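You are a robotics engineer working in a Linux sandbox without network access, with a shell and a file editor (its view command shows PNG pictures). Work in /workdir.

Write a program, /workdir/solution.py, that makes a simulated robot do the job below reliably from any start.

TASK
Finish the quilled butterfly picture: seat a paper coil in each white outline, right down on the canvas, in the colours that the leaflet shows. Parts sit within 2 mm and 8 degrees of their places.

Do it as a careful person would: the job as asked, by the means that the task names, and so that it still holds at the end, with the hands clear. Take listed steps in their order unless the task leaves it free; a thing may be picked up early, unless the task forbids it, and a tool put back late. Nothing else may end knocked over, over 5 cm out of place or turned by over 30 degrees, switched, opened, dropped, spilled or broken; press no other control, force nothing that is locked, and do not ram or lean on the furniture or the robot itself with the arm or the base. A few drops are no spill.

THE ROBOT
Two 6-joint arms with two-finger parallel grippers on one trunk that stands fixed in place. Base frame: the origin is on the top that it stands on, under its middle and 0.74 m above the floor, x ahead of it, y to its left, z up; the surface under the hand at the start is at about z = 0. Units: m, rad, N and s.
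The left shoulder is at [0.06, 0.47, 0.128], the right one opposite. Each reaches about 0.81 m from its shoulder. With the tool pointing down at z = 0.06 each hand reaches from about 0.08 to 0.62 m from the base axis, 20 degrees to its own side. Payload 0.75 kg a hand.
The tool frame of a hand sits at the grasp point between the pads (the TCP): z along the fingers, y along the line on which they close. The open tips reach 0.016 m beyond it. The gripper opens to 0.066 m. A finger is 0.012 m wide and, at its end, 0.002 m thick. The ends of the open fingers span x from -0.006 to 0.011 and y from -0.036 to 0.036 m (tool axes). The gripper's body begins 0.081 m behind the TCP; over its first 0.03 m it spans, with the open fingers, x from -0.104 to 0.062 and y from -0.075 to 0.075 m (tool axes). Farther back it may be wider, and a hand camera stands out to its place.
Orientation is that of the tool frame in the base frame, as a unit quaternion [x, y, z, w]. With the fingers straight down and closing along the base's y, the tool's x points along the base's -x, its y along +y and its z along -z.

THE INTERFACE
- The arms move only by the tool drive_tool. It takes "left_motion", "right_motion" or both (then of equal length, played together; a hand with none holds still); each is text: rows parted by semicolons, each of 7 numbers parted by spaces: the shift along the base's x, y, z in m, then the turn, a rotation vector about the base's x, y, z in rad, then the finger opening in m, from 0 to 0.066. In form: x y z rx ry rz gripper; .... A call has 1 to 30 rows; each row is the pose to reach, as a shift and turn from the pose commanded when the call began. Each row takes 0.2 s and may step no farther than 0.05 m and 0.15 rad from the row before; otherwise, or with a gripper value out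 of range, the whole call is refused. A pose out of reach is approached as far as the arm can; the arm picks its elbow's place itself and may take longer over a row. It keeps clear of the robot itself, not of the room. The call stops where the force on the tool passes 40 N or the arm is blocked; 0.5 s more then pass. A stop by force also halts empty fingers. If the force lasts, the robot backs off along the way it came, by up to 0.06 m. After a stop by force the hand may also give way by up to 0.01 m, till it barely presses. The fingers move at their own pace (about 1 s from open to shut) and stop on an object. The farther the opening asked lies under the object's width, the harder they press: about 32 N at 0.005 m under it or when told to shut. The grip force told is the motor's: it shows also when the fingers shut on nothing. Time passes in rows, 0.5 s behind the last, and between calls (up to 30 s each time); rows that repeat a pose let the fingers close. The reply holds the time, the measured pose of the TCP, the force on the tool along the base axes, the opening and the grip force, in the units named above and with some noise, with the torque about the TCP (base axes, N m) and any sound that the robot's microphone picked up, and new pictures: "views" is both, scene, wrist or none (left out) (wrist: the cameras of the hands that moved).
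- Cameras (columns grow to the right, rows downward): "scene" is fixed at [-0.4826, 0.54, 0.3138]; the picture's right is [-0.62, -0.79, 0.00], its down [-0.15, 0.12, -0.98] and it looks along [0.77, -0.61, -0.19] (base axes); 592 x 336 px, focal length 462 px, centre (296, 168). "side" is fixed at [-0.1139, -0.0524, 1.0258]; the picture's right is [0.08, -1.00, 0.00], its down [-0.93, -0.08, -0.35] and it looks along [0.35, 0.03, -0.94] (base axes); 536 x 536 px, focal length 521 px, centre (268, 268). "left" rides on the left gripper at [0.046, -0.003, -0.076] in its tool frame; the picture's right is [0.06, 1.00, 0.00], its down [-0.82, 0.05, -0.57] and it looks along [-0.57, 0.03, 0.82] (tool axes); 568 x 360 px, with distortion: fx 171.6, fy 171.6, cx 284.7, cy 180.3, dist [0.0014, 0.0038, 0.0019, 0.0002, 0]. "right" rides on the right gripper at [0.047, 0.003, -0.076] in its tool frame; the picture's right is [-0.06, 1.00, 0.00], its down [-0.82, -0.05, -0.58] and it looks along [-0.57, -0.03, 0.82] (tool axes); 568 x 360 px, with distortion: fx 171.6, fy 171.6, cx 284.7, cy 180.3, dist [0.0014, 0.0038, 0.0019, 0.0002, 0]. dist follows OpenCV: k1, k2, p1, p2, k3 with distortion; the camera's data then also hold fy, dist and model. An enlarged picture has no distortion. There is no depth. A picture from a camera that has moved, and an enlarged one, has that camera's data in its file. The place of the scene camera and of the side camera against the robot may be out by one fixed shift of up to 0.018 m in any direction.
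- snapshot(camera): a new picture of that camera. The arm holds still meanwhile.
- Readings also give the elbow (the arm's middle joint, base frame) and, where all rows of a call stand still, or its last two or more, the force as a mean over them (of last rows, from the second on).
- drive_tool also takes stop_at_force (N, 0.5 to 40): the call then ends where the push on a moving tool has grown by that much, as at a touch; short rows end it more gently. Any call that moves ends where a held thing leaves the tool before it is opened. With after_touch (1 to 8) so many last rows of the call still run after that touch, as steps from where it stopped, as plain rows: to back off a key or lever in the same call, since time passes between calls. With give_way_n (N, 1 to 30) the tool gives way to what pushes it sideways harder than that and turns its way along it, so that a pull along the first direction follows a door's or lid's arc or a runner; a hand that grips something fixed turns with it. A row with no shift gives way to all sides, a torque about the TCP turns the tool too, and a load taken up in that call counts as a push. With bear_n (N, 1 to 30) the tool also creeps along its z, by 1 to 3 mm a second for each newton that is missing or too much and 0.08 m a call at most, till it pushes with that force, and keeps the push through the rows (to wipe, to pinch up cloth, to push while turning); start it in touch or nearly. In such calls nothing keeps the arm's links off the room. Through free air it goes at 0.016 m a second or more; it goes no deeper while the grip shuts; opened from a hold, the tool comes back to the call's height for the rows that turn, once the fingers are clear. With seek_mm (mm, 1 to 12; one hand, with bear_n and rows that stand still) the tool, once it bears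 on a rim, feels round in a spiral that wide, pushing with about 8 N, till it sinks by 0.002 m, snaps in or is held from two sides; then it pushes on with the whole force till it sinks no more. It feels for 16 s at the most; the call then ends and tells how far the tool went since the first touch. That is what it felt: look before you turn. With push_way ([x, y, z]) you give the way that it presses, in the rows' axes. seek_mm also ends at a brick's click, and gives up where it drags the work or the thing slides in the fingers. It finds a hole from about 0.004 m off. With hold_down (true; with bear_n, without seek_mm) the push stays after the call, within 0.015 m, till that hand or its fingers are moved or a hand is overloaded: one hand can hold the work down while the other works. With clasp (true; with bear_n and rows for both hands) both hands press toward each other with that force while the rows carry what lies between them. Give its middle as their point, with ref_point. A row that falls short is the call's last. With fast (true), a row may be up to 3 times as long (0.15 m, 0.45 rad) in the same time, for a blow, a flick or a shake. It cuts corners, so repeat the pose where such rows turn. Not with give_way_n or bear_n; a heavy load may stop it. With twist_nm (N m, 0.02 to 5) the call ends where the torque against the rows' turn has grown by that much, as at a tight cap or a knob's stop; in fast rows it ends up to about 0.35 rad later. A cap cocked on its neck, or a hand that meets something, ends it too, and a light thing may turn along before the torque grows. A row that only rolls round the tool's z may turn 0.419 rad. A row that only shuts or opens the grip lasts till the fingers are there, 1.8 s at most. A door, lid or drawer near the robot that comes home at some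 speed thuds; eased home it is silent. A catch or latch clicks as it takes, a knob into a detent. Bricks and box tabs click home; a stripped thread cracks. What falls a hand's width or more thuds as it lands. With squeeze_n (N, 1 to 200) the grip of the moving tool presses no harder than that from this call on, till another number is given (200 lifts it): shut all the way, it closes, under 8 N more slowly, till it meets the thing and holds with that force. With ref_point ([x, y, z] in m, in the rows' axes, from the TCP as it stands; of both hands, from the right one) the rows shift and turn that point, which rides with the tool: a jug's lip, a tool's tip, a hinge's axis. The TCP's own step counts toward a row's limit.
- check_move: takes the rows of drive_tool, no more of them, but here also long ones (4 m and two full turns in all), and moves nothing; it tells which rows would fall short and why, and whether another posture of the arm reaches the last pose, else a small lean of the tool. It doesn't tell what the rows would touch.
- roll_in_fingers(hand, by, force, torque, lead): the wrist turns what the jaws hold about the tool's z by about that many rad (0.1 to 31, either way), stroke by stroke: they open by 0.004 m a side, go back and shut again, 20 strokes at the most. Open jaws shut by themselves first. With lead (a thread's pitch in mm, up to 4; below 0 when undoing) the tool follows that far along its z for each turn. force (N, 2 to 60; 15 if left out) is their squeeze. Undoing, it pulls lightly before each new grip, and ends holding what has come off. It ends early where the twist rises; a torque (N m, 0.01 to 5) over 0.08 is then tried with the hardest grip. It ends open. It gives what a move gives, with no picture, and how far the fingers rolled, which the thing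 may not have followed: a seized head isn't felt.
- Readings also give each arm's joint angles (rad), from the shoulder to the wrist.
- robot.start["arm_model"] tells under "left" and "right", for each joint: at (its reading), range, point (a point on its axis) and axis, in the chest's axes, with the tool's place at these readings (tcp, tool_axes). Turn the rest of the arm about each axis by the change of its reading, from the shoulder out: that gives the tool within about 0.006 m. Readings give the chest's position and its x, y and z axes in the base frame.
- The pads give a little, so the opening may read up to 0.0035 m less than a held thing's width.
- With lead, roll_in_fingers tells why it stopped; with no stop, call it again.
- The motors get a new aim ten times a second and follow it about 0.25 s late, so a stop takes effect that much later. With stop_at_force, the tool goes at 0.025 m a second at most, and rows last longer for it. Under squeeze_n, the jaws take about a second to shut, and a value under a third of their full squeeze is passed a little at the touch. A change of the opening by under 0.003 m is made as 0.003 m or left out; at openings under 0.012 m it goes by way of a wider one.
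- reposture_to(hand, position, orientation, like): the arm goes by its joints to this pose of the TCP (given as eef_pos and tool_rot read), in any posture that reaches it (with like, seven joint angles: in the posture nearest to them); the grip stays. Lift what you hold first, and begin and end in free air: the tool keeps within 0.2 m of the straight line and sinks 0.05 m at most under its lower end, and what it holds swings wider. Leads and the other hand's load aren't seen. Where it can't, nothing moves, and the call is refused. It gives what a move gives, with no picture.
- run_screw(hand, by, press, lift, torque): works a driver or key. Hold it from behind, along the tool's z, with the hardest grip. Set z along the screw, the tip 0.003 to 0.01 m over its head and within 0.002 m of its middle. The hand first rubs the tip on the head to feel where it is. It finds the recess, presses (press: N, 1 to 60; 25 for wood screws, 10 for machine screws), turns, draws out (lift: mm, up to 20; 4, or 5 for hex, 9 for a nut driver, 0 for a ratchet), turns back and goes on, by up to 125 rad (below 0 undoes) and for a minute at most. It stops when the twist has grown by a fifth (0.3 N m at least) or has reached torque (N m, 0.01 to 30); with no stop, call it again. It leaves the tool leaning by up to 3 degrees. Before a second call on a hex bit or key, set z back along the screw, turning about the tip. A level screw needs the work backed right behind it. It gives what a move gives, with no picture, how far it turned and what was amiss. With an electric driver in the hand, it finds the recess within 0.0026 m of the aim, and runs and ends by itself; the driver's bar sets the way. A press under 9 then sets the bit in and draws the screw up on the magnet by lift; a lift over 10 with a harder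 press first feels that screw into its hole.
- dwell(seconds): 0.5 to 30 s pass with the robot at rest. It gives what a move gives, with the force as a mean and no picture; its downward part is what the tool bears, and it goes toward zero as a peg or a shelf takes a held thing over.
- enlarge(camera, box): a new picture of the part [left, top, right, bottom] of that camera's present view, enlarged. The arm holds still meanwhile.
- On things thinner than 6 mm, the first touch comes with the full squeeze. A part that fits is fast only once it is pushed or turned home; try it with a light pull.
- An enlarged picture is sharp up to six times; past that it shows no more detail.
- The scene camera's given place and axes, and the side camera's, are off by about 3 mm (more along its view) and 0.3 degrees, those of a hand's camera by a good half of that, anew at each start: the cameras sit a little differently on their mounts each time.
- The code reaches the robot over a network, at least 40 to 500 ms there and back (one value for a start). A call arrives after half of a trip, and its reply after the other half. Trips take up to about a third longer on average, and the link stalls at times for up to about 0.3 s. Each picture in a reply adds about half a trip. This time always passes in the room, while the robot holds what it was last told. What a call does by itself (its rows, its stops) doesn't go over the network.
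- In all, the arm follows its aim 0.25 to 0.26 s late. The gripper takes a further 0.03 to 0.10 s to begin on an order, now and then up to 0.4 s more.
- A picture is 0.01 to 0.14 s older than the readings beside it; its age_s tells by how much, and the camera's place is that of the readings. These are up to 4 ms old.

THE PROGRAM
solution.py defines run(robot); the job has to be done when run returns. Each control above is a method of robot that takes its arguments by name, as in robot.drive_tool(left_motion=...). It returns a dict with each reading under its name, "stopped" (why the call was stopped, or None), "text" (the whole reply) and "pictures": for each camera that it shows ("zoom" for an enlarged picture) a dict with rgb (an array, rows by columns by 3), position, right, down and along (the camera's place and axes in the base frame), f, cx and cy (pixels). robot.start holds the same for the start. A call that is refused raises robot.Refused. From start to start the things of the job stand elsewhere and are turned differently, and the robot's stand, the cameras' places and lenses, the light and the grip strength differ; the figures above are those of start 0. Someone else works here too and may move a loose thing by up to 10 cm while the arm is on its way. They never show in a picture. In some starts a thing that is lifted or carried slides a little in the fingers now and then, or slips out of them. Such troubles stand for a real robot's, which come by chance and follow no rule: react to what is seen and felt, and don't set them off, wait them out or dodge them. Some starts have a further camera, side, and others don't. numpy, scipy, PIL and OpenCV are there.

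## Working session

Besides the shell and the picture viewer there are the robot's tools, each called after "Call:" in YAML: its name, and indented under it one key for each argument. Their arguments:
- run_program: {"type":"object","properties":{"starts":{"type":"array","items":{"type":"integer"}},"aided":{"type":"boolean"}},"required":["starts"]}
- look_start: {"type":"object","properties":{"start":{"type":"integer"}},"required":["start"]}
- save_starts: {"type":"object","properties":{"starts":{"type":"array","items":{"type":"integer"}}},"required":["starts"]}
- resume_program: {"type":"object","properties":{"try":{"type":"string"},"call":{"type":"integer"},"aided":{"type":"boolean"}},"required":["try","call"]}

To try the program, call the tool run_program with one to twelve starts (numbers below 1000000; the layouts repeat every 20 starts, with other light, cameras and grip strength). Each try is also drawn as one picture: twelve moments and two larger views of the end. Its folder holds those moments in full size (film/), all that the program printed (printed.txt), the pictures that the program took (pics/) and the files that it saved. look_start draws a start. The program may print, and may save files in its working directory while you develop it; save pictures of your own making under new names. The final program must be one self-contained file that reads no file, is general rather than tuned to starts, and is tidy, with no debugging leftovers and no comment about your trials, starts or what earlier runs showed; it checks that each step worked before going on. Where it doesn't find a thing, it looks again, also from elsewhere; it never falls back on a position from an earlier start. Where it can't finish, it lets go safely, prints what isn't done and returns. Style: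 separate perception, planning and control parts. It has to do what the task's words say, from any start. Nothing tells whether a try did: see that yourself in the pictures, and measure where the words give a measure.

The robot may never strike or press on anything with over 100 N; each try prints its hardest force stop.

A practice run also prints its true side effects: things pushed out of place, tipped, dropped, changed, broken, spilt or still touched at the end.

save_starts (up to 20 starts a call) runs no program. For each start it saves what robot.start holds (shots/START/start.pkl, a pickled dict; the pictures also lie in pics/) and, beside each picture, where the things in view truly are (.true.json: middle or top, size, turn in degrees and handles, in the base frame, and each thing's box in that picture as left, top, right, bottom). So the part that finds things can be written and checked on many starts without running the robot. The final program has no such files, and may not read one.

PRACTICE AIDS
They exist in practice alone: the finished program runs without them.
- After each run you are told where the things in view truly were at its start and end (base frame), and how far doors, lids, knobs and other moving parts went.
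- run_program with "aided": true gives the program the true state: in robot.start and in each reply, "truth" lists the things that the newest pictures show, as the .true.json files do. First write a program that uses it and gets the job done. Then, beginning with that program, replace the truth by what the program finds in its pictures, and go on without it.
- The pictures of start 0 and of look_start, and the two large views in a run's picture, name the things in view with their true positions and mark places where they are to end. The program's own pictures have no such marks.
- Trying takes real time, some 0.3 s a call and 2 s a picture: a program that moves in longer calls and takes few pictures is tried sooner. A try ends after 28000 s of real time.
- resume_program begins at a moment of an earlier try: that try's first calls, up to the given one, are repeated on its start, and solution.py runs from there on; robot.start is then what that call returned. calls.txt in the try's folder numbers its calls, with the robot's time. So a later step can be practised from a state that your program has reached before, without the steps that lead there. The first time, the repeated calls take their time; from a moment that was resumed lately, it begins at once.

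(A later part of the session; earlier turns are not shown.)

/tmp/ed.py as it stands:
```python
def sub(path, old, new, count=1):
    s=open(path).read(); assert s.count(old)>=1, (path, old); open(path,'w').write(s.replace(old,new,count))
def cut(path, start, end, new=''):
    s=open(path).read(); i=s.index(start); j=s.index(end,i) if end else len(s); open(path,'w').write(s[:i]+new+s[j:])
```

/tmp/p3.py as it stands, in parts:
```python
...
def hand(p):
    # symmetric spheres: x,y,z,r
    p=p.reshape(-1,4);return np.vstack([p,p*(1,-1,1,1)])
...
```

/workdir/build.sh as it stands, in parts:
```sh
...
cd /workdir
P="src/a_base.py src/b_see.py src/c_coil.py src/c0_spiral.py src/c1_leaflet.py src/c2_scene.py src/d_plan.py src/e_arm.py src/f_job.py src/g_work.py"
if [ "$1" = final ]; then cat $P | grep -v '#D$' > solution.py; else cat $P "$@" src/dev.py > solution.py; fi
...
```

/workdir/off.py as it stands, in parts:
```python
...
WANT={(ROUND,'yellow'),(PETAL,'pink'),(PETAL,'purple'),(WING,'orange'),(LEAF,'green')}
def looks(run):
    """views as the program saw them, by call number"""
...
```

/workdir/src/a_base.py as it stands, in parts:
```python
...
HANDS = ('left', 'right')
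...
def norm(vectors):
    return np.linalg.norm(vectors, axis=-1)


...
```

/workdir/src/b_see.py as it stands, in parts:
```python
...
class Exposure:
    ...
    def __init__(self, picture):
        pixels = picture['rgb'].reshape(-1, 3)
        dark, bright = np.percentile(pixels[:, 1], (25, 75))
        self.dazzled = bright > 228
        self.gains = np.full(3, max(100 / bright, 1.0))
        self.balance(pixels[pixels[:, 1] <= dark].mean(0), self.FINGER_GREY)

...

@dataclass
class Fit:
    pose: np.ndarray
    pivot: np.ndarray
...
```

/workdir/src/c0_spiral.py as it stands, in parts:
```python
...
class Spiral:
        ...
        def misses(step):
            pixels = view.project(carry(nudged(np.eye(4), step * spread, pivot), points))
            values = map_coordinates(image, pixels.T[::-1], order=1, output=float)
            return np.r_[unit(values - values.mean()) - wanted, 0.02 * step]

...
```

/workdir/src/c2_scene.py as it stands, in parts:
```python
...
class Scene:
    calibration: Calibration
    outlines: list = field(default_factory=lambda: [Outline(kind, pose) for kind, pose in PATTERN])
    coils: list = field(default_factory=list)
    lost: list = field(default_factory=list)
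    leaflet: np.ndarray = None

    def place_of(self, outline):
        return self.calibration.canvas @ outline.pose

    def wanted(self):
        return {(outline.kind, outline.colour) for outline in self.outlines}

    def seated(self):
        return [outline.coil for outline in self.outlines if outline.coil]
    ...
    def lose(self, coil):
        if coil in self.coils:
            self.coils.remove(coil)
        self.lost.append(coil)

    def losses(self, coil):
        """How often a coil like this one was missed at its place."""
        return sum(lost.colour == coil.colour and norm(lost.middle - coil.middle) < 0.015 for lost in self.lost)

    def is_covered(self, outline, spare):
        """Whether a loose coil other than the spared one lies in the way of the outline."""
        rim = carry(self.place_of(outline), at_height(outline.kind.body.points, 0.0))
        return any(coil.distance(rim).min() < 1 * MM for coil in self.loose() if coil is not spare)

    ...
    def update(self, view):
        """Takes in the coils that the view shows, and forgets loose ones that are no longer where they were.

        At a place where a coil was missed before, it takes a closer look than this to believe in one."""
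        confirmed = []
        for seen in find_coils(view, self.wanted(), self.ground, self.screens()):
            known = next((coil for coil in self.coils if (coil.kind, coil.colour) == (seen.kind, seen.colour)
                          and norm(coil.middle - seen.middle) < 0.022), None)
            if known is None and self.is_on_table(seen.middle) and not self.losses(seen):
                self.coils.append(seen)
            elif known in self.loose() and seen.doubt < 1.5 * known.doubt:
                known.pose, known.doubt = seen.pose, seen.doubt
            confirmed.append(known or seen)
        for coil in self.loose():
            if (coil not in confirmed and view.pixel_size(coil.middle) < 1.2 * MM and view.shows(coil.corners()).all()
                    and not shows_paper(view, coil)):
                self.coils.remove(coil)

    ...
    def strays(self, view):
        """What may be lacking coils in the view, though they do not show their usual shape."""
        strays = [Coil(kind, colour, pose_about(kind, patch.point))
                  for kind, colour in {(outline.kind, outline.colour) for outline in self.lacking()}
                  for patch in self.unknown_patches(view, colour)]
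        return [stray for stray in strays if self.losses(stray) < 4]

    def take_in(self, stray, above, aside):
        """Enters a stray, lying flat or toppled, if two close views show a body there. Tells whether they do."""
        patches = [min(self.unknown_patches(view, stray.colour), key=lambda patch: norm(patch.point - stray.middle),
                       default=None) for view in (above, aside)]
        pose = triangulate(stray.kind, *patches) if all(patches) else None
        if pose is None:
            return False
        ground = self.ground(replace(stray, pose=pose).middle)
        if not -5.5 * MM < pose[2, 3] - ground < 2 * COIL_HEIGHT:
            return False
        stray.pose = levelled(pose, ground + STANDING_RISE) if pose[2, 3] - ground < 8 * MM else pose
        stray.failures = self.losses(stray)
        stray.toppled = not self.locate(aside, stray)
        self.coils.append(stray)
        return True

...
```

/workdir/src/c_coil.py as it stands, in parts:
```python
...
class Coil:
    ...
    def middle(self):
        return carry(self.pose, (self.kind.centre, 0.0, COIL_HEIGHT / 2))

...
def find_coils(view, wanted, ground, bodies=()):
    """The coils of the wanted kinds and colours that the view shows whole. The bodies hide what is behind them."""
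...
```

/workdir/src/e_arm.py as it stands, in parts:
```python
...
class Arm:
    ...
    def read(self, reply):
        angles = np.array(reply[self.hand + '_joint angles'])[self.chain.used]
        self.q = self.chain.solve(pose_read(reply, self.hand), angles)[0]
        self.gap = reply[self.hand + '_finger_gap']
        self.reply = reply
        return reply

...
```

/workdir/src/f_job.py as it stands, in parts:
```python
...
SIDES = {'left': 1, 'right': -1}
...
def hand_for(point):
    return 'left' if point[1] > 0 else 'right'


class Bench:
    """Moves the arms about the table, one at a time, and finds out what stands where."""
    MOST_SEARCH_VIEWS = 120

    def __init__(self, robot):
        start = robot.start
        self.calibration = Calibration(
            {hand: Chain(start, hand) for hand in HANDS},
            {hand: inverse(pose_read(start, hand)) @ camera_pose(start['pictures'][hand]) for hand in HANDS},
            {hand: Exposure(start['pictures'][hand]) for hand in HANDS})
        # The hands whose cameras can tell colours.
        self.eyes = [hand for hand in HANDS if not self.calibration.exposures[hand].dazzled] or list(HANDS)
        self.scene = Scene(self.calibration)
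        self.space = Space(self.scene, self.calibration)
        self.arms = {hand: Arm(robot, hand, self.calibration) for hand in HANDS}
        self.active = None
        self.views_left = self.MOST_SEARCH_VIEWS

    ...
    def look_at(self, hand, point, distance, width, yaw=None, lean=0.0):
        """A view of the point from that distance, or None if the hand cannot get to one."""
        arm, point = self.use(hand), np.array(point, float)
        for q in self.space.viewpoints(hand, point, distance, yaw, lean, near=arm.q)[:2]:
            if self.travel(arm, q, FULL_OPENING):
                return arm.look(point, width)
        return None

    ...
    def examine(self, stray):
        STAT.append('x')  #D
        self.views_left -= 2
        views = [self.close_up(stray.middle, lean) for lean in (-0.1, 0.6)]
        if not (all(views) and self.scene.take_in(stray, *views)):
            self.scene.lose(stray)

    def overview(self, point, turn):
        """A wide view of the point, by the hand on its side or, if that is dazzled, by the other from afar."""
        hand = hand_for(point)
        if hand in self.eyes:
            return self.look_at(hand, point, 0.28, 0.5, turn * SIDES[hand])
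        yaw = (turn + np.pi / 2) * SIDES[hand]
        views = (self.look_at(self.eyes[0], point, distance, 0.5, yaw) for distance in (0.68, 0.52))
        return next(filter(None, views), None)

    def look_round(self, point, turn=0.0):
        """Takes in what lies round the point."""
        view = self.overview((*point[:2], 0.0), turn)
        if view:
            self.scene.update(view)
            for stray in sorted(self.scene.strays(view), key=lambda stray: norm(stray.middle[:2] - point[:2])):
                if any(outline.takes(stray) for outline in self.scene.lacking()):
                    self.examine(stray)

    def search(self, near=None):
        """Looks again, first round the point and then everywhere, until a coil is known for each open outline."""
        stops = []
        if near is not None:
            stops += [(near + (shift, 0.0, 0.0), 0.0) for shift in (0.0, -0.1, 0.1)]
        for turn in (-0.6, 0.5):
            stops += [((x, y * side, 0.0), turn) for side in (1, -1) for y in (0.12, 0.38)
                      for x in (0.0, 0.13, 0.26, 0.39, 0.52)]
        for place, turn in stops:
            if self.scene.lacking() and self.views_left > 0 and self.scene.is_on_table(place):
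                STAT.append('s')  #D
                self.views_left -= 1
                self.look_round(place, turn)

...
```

View /workdir/v/a.png

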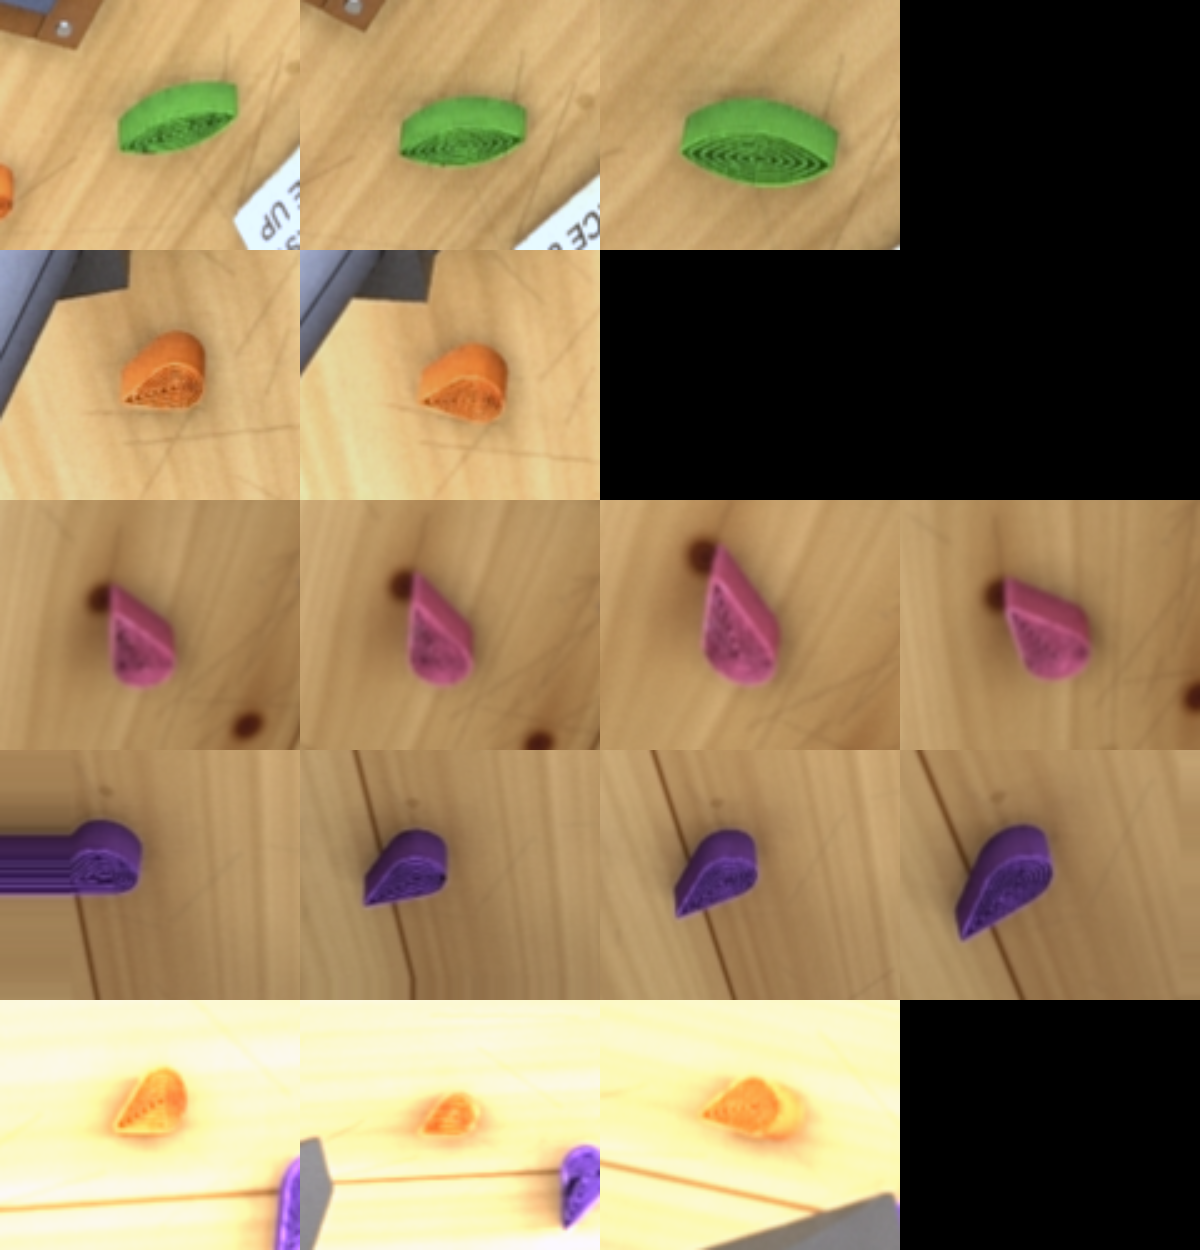

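```bash
cd /workdir && cat > /tmp/a1.py <<'E'
exec(open('/workdir/off.py').read())
def ncall(): return 0
def note(*a,**k): pass
STAT=[]
for r,last in (('050_start69',140),('050_start74',120),('050_start71',90)):
    L,cal,V=looks(r);print(r)
    for n,v in V.items():
        if 38<n<last:
            if v.width>.3:
                f=find_coils(v,WANT,lambda q:0.)
                print(' ',n,v.hand[0],'wide',np.round(v.point[:2],2),[(c.kind.name[0]+c.colour[:2],*np.round(c.middle[:2]*1e3).astype(int).tolist()) for c in f if (c.middle[1]<0)==(r!='050_start71')])
            else: print(' ',n,v.hand[0],'   close',np.round(v.point*1e3))
E
OMP_NUM_THREADS=1 python3 /tmp/a1.py; head -30 runs/050_start69/trace.txt
```

```text
050_start69
  39 r    close [233. -48.  16.]
  41 r    close [233. -48.  16.]
  44 l wide [0.   0.12] []
  47 l    close [  13. -129.    7.]
  49 l    close [  13. -129.    7.]
  52 l wide [0.13 0.12] []
  54 l    close [317. 103.  19.]
  56 l    close [317. 103.  19.]
  58 l wide [0.26 0.12] []
  60 l wide [0.39 0.12] [('lgr', 577, -68)]
  62 l wide [0.52 0.12] [('ppu', 689, -101)]
  64 l wide [0.   0.38] []
  66 l wide [0.13 0.38] []
  68 l wide [0.26 0.38] []
  70 l    close [255. 326.   7.]
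  72 l    close [255. 326.   7.]
  74 l wide [0.39 0.38] []
  76 l wide [0.52 0.38] []
  78 l wide [ 0.   -0.12] [('wor', 7, -134), ('ppu', 190, -226)]
  80 l    close [   8. -135.    7.]
  82 l    close [   8. -135.    7.]
  84 l    close [ 262. -317.    7.]
  86 l    close [ 262. -317.    7.]
  89 r    close [ 232. -380.    7.]
  93 r    close [ 232. -380.    7.]
  96 l wide [ 0.13 -0.12] [('wor', 7, -137), ('wor', 352, -262), ('ppu', 190, -229)]
  98 l    close [   8. -138.    7.]
  100 l    close [   8. -138.    7.]
  102 l    close [ 192. -267.    7.]
  104 l    close [ 192. -267.    7.]
  106 l    close [ 402. -194.    7.]
  108 l    close [ 402. -194.    7.]
  111 r    close [ 324. -339.    7.]
  115 r    close [ 324. -339.    7.]
  118 l wide [ 0.26 -0.12] [('lgr', 412, -184), ('wor', 356, -258), ('ppu', 194, -226)]
  120 l    close [ 413. -184.    7.]
  122 l    close [ 413. -184.    7.]
  124 l wide [ 0.39 -0.12] [('lgr', 580, -66), ('lgr', 409, -192), ('lgr', 325, -364), ('wor', 352, -265), ('ppi', 230, -395), ('ppu', 190, -231)]
  126 l    close [ 410. -192.    7.]
  128 l    close [ 410. -192.    7.]
  130 l    close [ 195. -270.    7.]
  132 l    close [ 195. -270.    7.]
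  134 l wide [ 0.52 -0.12] [('lgr', 409, -195), ('lgr', 575, -59), ('lgr', 621, -231), ('wor', 352, -268), ('wor', 724, -201), ('wor', 773, -156), ('ppi', 761, -56), ('ppu', 666, -23), ('ppu', 832, -6)]
  136 l    close [ 409. -195.    7.]
  138 l    close [ 409. -195.    7.]
050_start74
  39 r    close [277.  -4.  17.]
  41 r    close [277.  -4.  17.]
  44 l wide [0.   0.12] []
  46 l wide [0.13 0.12] []
  48 l wide [0.26 0.12] []
  50 l wide [0.39 0.12] []
  53 l    close [ 339. -165.    8.]
  56 l    close [ 339. -165.    8.]
  58 l wide [0.52 0.12] []
  60 l wide [0.   0.38] []
  62 l wide [0.13 0.38] []
  64 l wide [0.26 0.38] []
  66 l wide [0.39 0.38] []
  68 l wide [0.52 0.38] []
  70 l wide [ 0.   -0.12] [('wor', 84, -245), ('ppu', 124, -182)]
  73 l    close [ 245. -210.    8.]
  76 l    close [ 245. -210.    8.]
  78 l wide [ 0.13 -0.12] [('lgr', 355, -249), ('wor', 339, -169), ('wor', 83, -249), ('ppi', 248, -214), ('ppu', 123, -185)]
  81 l    close [ 251. -217.    8.]
  84 l    close [ 251. -217.    8.]
  87 l    close [ 340. -166.    8.]
  90 l    close [ 340. -166.    8.]
  92 l wide [ 0.26 -0.12] [('lgr', 355, -250), ('wor', 84, -248), ('wor', 338, -168), ('ppi', 248, -212), ('ppu', 121, -183)]
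  95 l    close [ 339. -166.    8.]
  98 l    close [ 339. -166.    8.]
  101 l    close [ 251. -215.    8.]
  104 l    close [ 251. -215.    8.]
  107 r    close [ 505. -279.    8.]
  111 r    close [ 505. -279.    8.]
  114 l wide [ 0.39 -0.12] [('lgr', 354, -243), ('lgr', 620, -160), ('lgr', 511, -277), ('wor', 338, -162), ('wor', 714, -124), ('ppi', 248, -207)]
  117 l    close [ 338. -160.    8.]
050_start71
  39 l    close [185. -10.  15.]
  41 l    close [185. -10.  15.]
  43 l    close [185. -10.  15.]
  45 l wide [ 0.19 -0.01] []
  47 l wide [ 0.19 -0.01] []
  49 l    close [189. -12.  16.]
  51 l    close [189. -12.  16.]
  53 l    close [189. -12.  16.]
  55 l    close [189. -12.  16.]
  58 r wide [0.   0.12] [('ppi', 49, 197), ('rye', 109, 224)]
  60 r    close [249. 277.   7.]
  62 r    close [249. 277.   7.]
  64 r wide [0.13 0.12] [('ppi', 47, 196), ('ppi', 334, 267), ('ppu', 316, 212), ('ppu', 252, 278), ('rye', 108, 222)]
  66 r    close [249. 277.   7.]
  68 r    close [249. 277.   7.]
  70 r wide [0.26 0.12] [('ppi', 43, 195), ('ppi', 327, 266), ('ppu', 311, 212), ('ppu', 248, 278), ('rye', 103, 222)]
  72 r    close [244. 276.   7.]
  74 r    close [244. 276.   7.]
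  76 r wide [0.39 0.12] [('lgr', 482, 23), ('ppi', 557, 79), ('ppi', 330, 265), ('ppi', 678, 76), ('ppi', 598, 150), ('ppu', 313, 210), ('ppu', 587, 39), ('ppu', 250, 276), ('rye', 635, 117)]
  78 r    close [246. 275.   7.]
  80 r    close [246. 275.   7.]
  82 r wide [0.52 0.12] [('lgr', 477, 17), ('ppi', 548, 63), ('ppi', 658, 43), ('ppi', 585, 129), ('ppu', 574, 17), ('ppu', 718, 128), ('ppu', 669, 172), ('rye', 619, 91)]
  84 r wide [0.   0.38] []
  86 r wide [0.13 0.38] [('ppu', 253, 276)]
  88 r wide [0.26 0.38] [('ppi', 331, 266), ('ppu', 250, 277)]
    triangulated [ 228.44 -388.13    6.3 ] miss 1.6 yaw 75 widths 26.0 45.9
    93 spiral 0.22 False
    93 spiral 0.86 [  4.51  18.94  -3.2    0.85  -0.65 178.6 ]
    93 spiral 0.26 False
    triangulated [ 320.71 -359.35    5.63] miss 1.9 yaw 78 widths 21.8 52.7
    115 spiral 0.82 [ 1.35  1.54 -3.82 -0.06 -0.05 -0.86]
    115 spiral 0.83 False
    115 spiral 0.83 False
===== 237 left round yellow cost 0.11 0 [129.27 159.72  -0.72   0.     0.     0.  ] [   2.12    0.     25.07   -0.   -171.41   -0.  ]
    239 spiral 0.05 False
    239 spiral 0.13 False
    239 spiral 0.09 False
===== 299 left round yellow cost 0.00 0 [216.77 136.29  -0.72   0.     0.    -0.  ] [  1.    0.   24.5   0.  180.    0. ]
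    301 spiral 0.94 [-0.97  5.75 -0.04 -0.05  0.24  0.  ]
    303 spiral 0.94 [-0.3   0.36 -0.05 -0.01  0.29  0.  ]
    stage [ -1.07   0.34 -16.16   0.13  -0.12   0.09]
    down [ 0.36  0.9   0.12  0.16 -0.17  0.27]
    grip 0.0205 17.8
    307 spiral 0.91 [ 0.4  -0.44 -0.19 -0.   -0.25  0.  ]
  -- 308 [0. 0.]
    310 spiral 0.88 [-0.02  0.13  0.07  0.15  0.14 -0.  ]
    exact (32, 1.0) [-0.11  0.   -0.15 -0.05  0.25  0.  ]
    canvas (159, 1.0) [ 0.39 -0.13  0.22  0.09 -0.07  0.14]
    312 spiral 0.88 [ 0.08  0.    0.16  0.03 -0.16 -0.  ]
    exact (32, 1.0) [-0.1   0.08 -0.03 -0.04  0.25  0.  ]
    canvas (150, 1.0) [ 0.14  0.01  0.23  0.04 -0.09  0.08]
    hover [ -0.54  -0.17 -15.72   0.08  -0.4    0.04] tips 8.0
    lower [-0.16  0.43  7.79 -0.42 -0.24 -0.08] [1.4, -2.5, 4.0]
    lower [ 0.32  0.16 -0.83 -0.43 -0.24 -0.12] [0.8, -0.5, 9.6]
    315 spiral 0.89 [ 0.08 -0.    0.16  0.14 -0.26 -0.  ]
```

```bash
cd /workdir && python3 - <<'E'
exec(open('/tmp/ed.py').read())
p='src/c2_scene.py'
sub(p,'''@dataclass
class Scene:
    calibration''','''def count_alike(coil, others):
    """How many of the others have the coil's colour and place."""
    return sum(other.colour == coil.colour and norm(other.middle - coil.middle) < 0.015 for other in others)


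@dataclass
class Scene:
    """Lost coils were not at their places when a hand came; dismissed ones are strays that proved doubtful."""
    calibration''')
sub(p,'''    lost: list = field(default_factory=list)
''','''    lost: list = field(default_factory=list)
    dismissed: list = field(default_factory=list)
''')
cut(p,'''    def losses(self, coil):''','''    def is_covered''','''    def misses(self, coil):
        return count_alike(coil, self.lost + self.dismissed)

''')
sub(p,"and not self.losses(seen):","and not count_alike(seen, self.lost):")
sub(p,"At a place where a coil was missed before,","At a place where a coil was lost before,")
sub(p,"self.losses(stray) < 4","self.misses(stray) < 4")
sub(p,"stray.failures = self.losses(stray)","stray.failures = self.misses(stray)")
sub(p,'''        if coil in self.coils:
            self.coils.remove(coil)
        self.lost.append(coil)''','''        self.coils = [other for other in self.coils if other is not coil]
        self.lost.append(coil)''')
p='src/f_job.py'
sub(p,'''            self.scene.lose(stray)
''','''            self.scene.dismissed.append(stray)
''')
cut(p,'''    def overview(self, point, turn):''','''        if view:
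            self.scene.update(view)''','''    def overview(self, point, turn, across):
        """A wide view of the point: by the hand on its side or, across the table, by the other one from afar."""
        own = hand_for(point)
        hand = min(self.eyes, key=lambda hand: (hand == own) == across)
        if hand == own:
            return self.look_at(hand, point, 0.28, 0.5, turn * SIDES[own])
        views = (self.look_at(hand, point, distance, 0.5, (turn + np.pi / 2) * SIDES[own]) for distance in (0.68, 0.52))
        return next(filter(None, views), None)

    def look_round(self, point, turn=0.0, across=False):
        """Takes in what lies round the point."""
        view = self.overview((*point[:2], 0.0), turn, across)
''')
sub(p,'''            stops += [(near + (shift, 0.0, 0.0), 0.0) for shift in (0.0, -0.1, 0.1)]
        for turn in (-0.6, 0.5):
            stops += [((x, y * side, 0.0), turn) for side in (1, -1) for y in (0.12, 0.38)
                      for x in (0.0, 0.13, 0.26, 0.39, 0.52)]
        for place, turn in stops:''','''            stops += [(near + (shift, 0.0, 0.0), 0.0, False) for shift in (0.0, -0.1, 0.1)]
        for turn, across in ((-0.6, False), (0.5, False), (0.0, True)):
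            stops += [((x, y * side, 0.0), turn, across) for side in (1, -1) for y in (0.12, 0.38)
                      for x in (0.0, 0.13, 0.26, 0.39, 0.52)]
        for place, turn, across in stops:''')
sub(p,"self.look_round(place, turn)","self.look_round(place, turn, across)")
sub(p,"MOST_SEARCH_VIEWS = 120","MOST_SEARCH_VIEWS = 200")
sub(p,'''        # The hands whose cameras can tell colours.
        self.eyes = [hand for hand in HANDS if not self.calibration.exposures[hand].dazzled] or list(HANDS)
''','''        # The hands whose cameras can tell colours, with the less overexposed one first.
        hands = sorted(HANDS, key=lambda hand: self.calibration.exposures[hand].excess)
        self.eyes = [hand for hand in hands if not self.calibration.exposures[hand].dazzled] or hands
''')
sub('src/b_see.py',"        self.dazzled = bright > 228\n","        self.excess, self.dazzled = max(bright - 170, 0), bright > 228\n")
E
grep -n "losses" src/*.py; ./build.sh inj_cam.py && awk 'length>120 && !/#D$/ {print FILENAME": "FNR}' src/[a-g]*.py | grep -v dev.py
```

```text
(no output)
```

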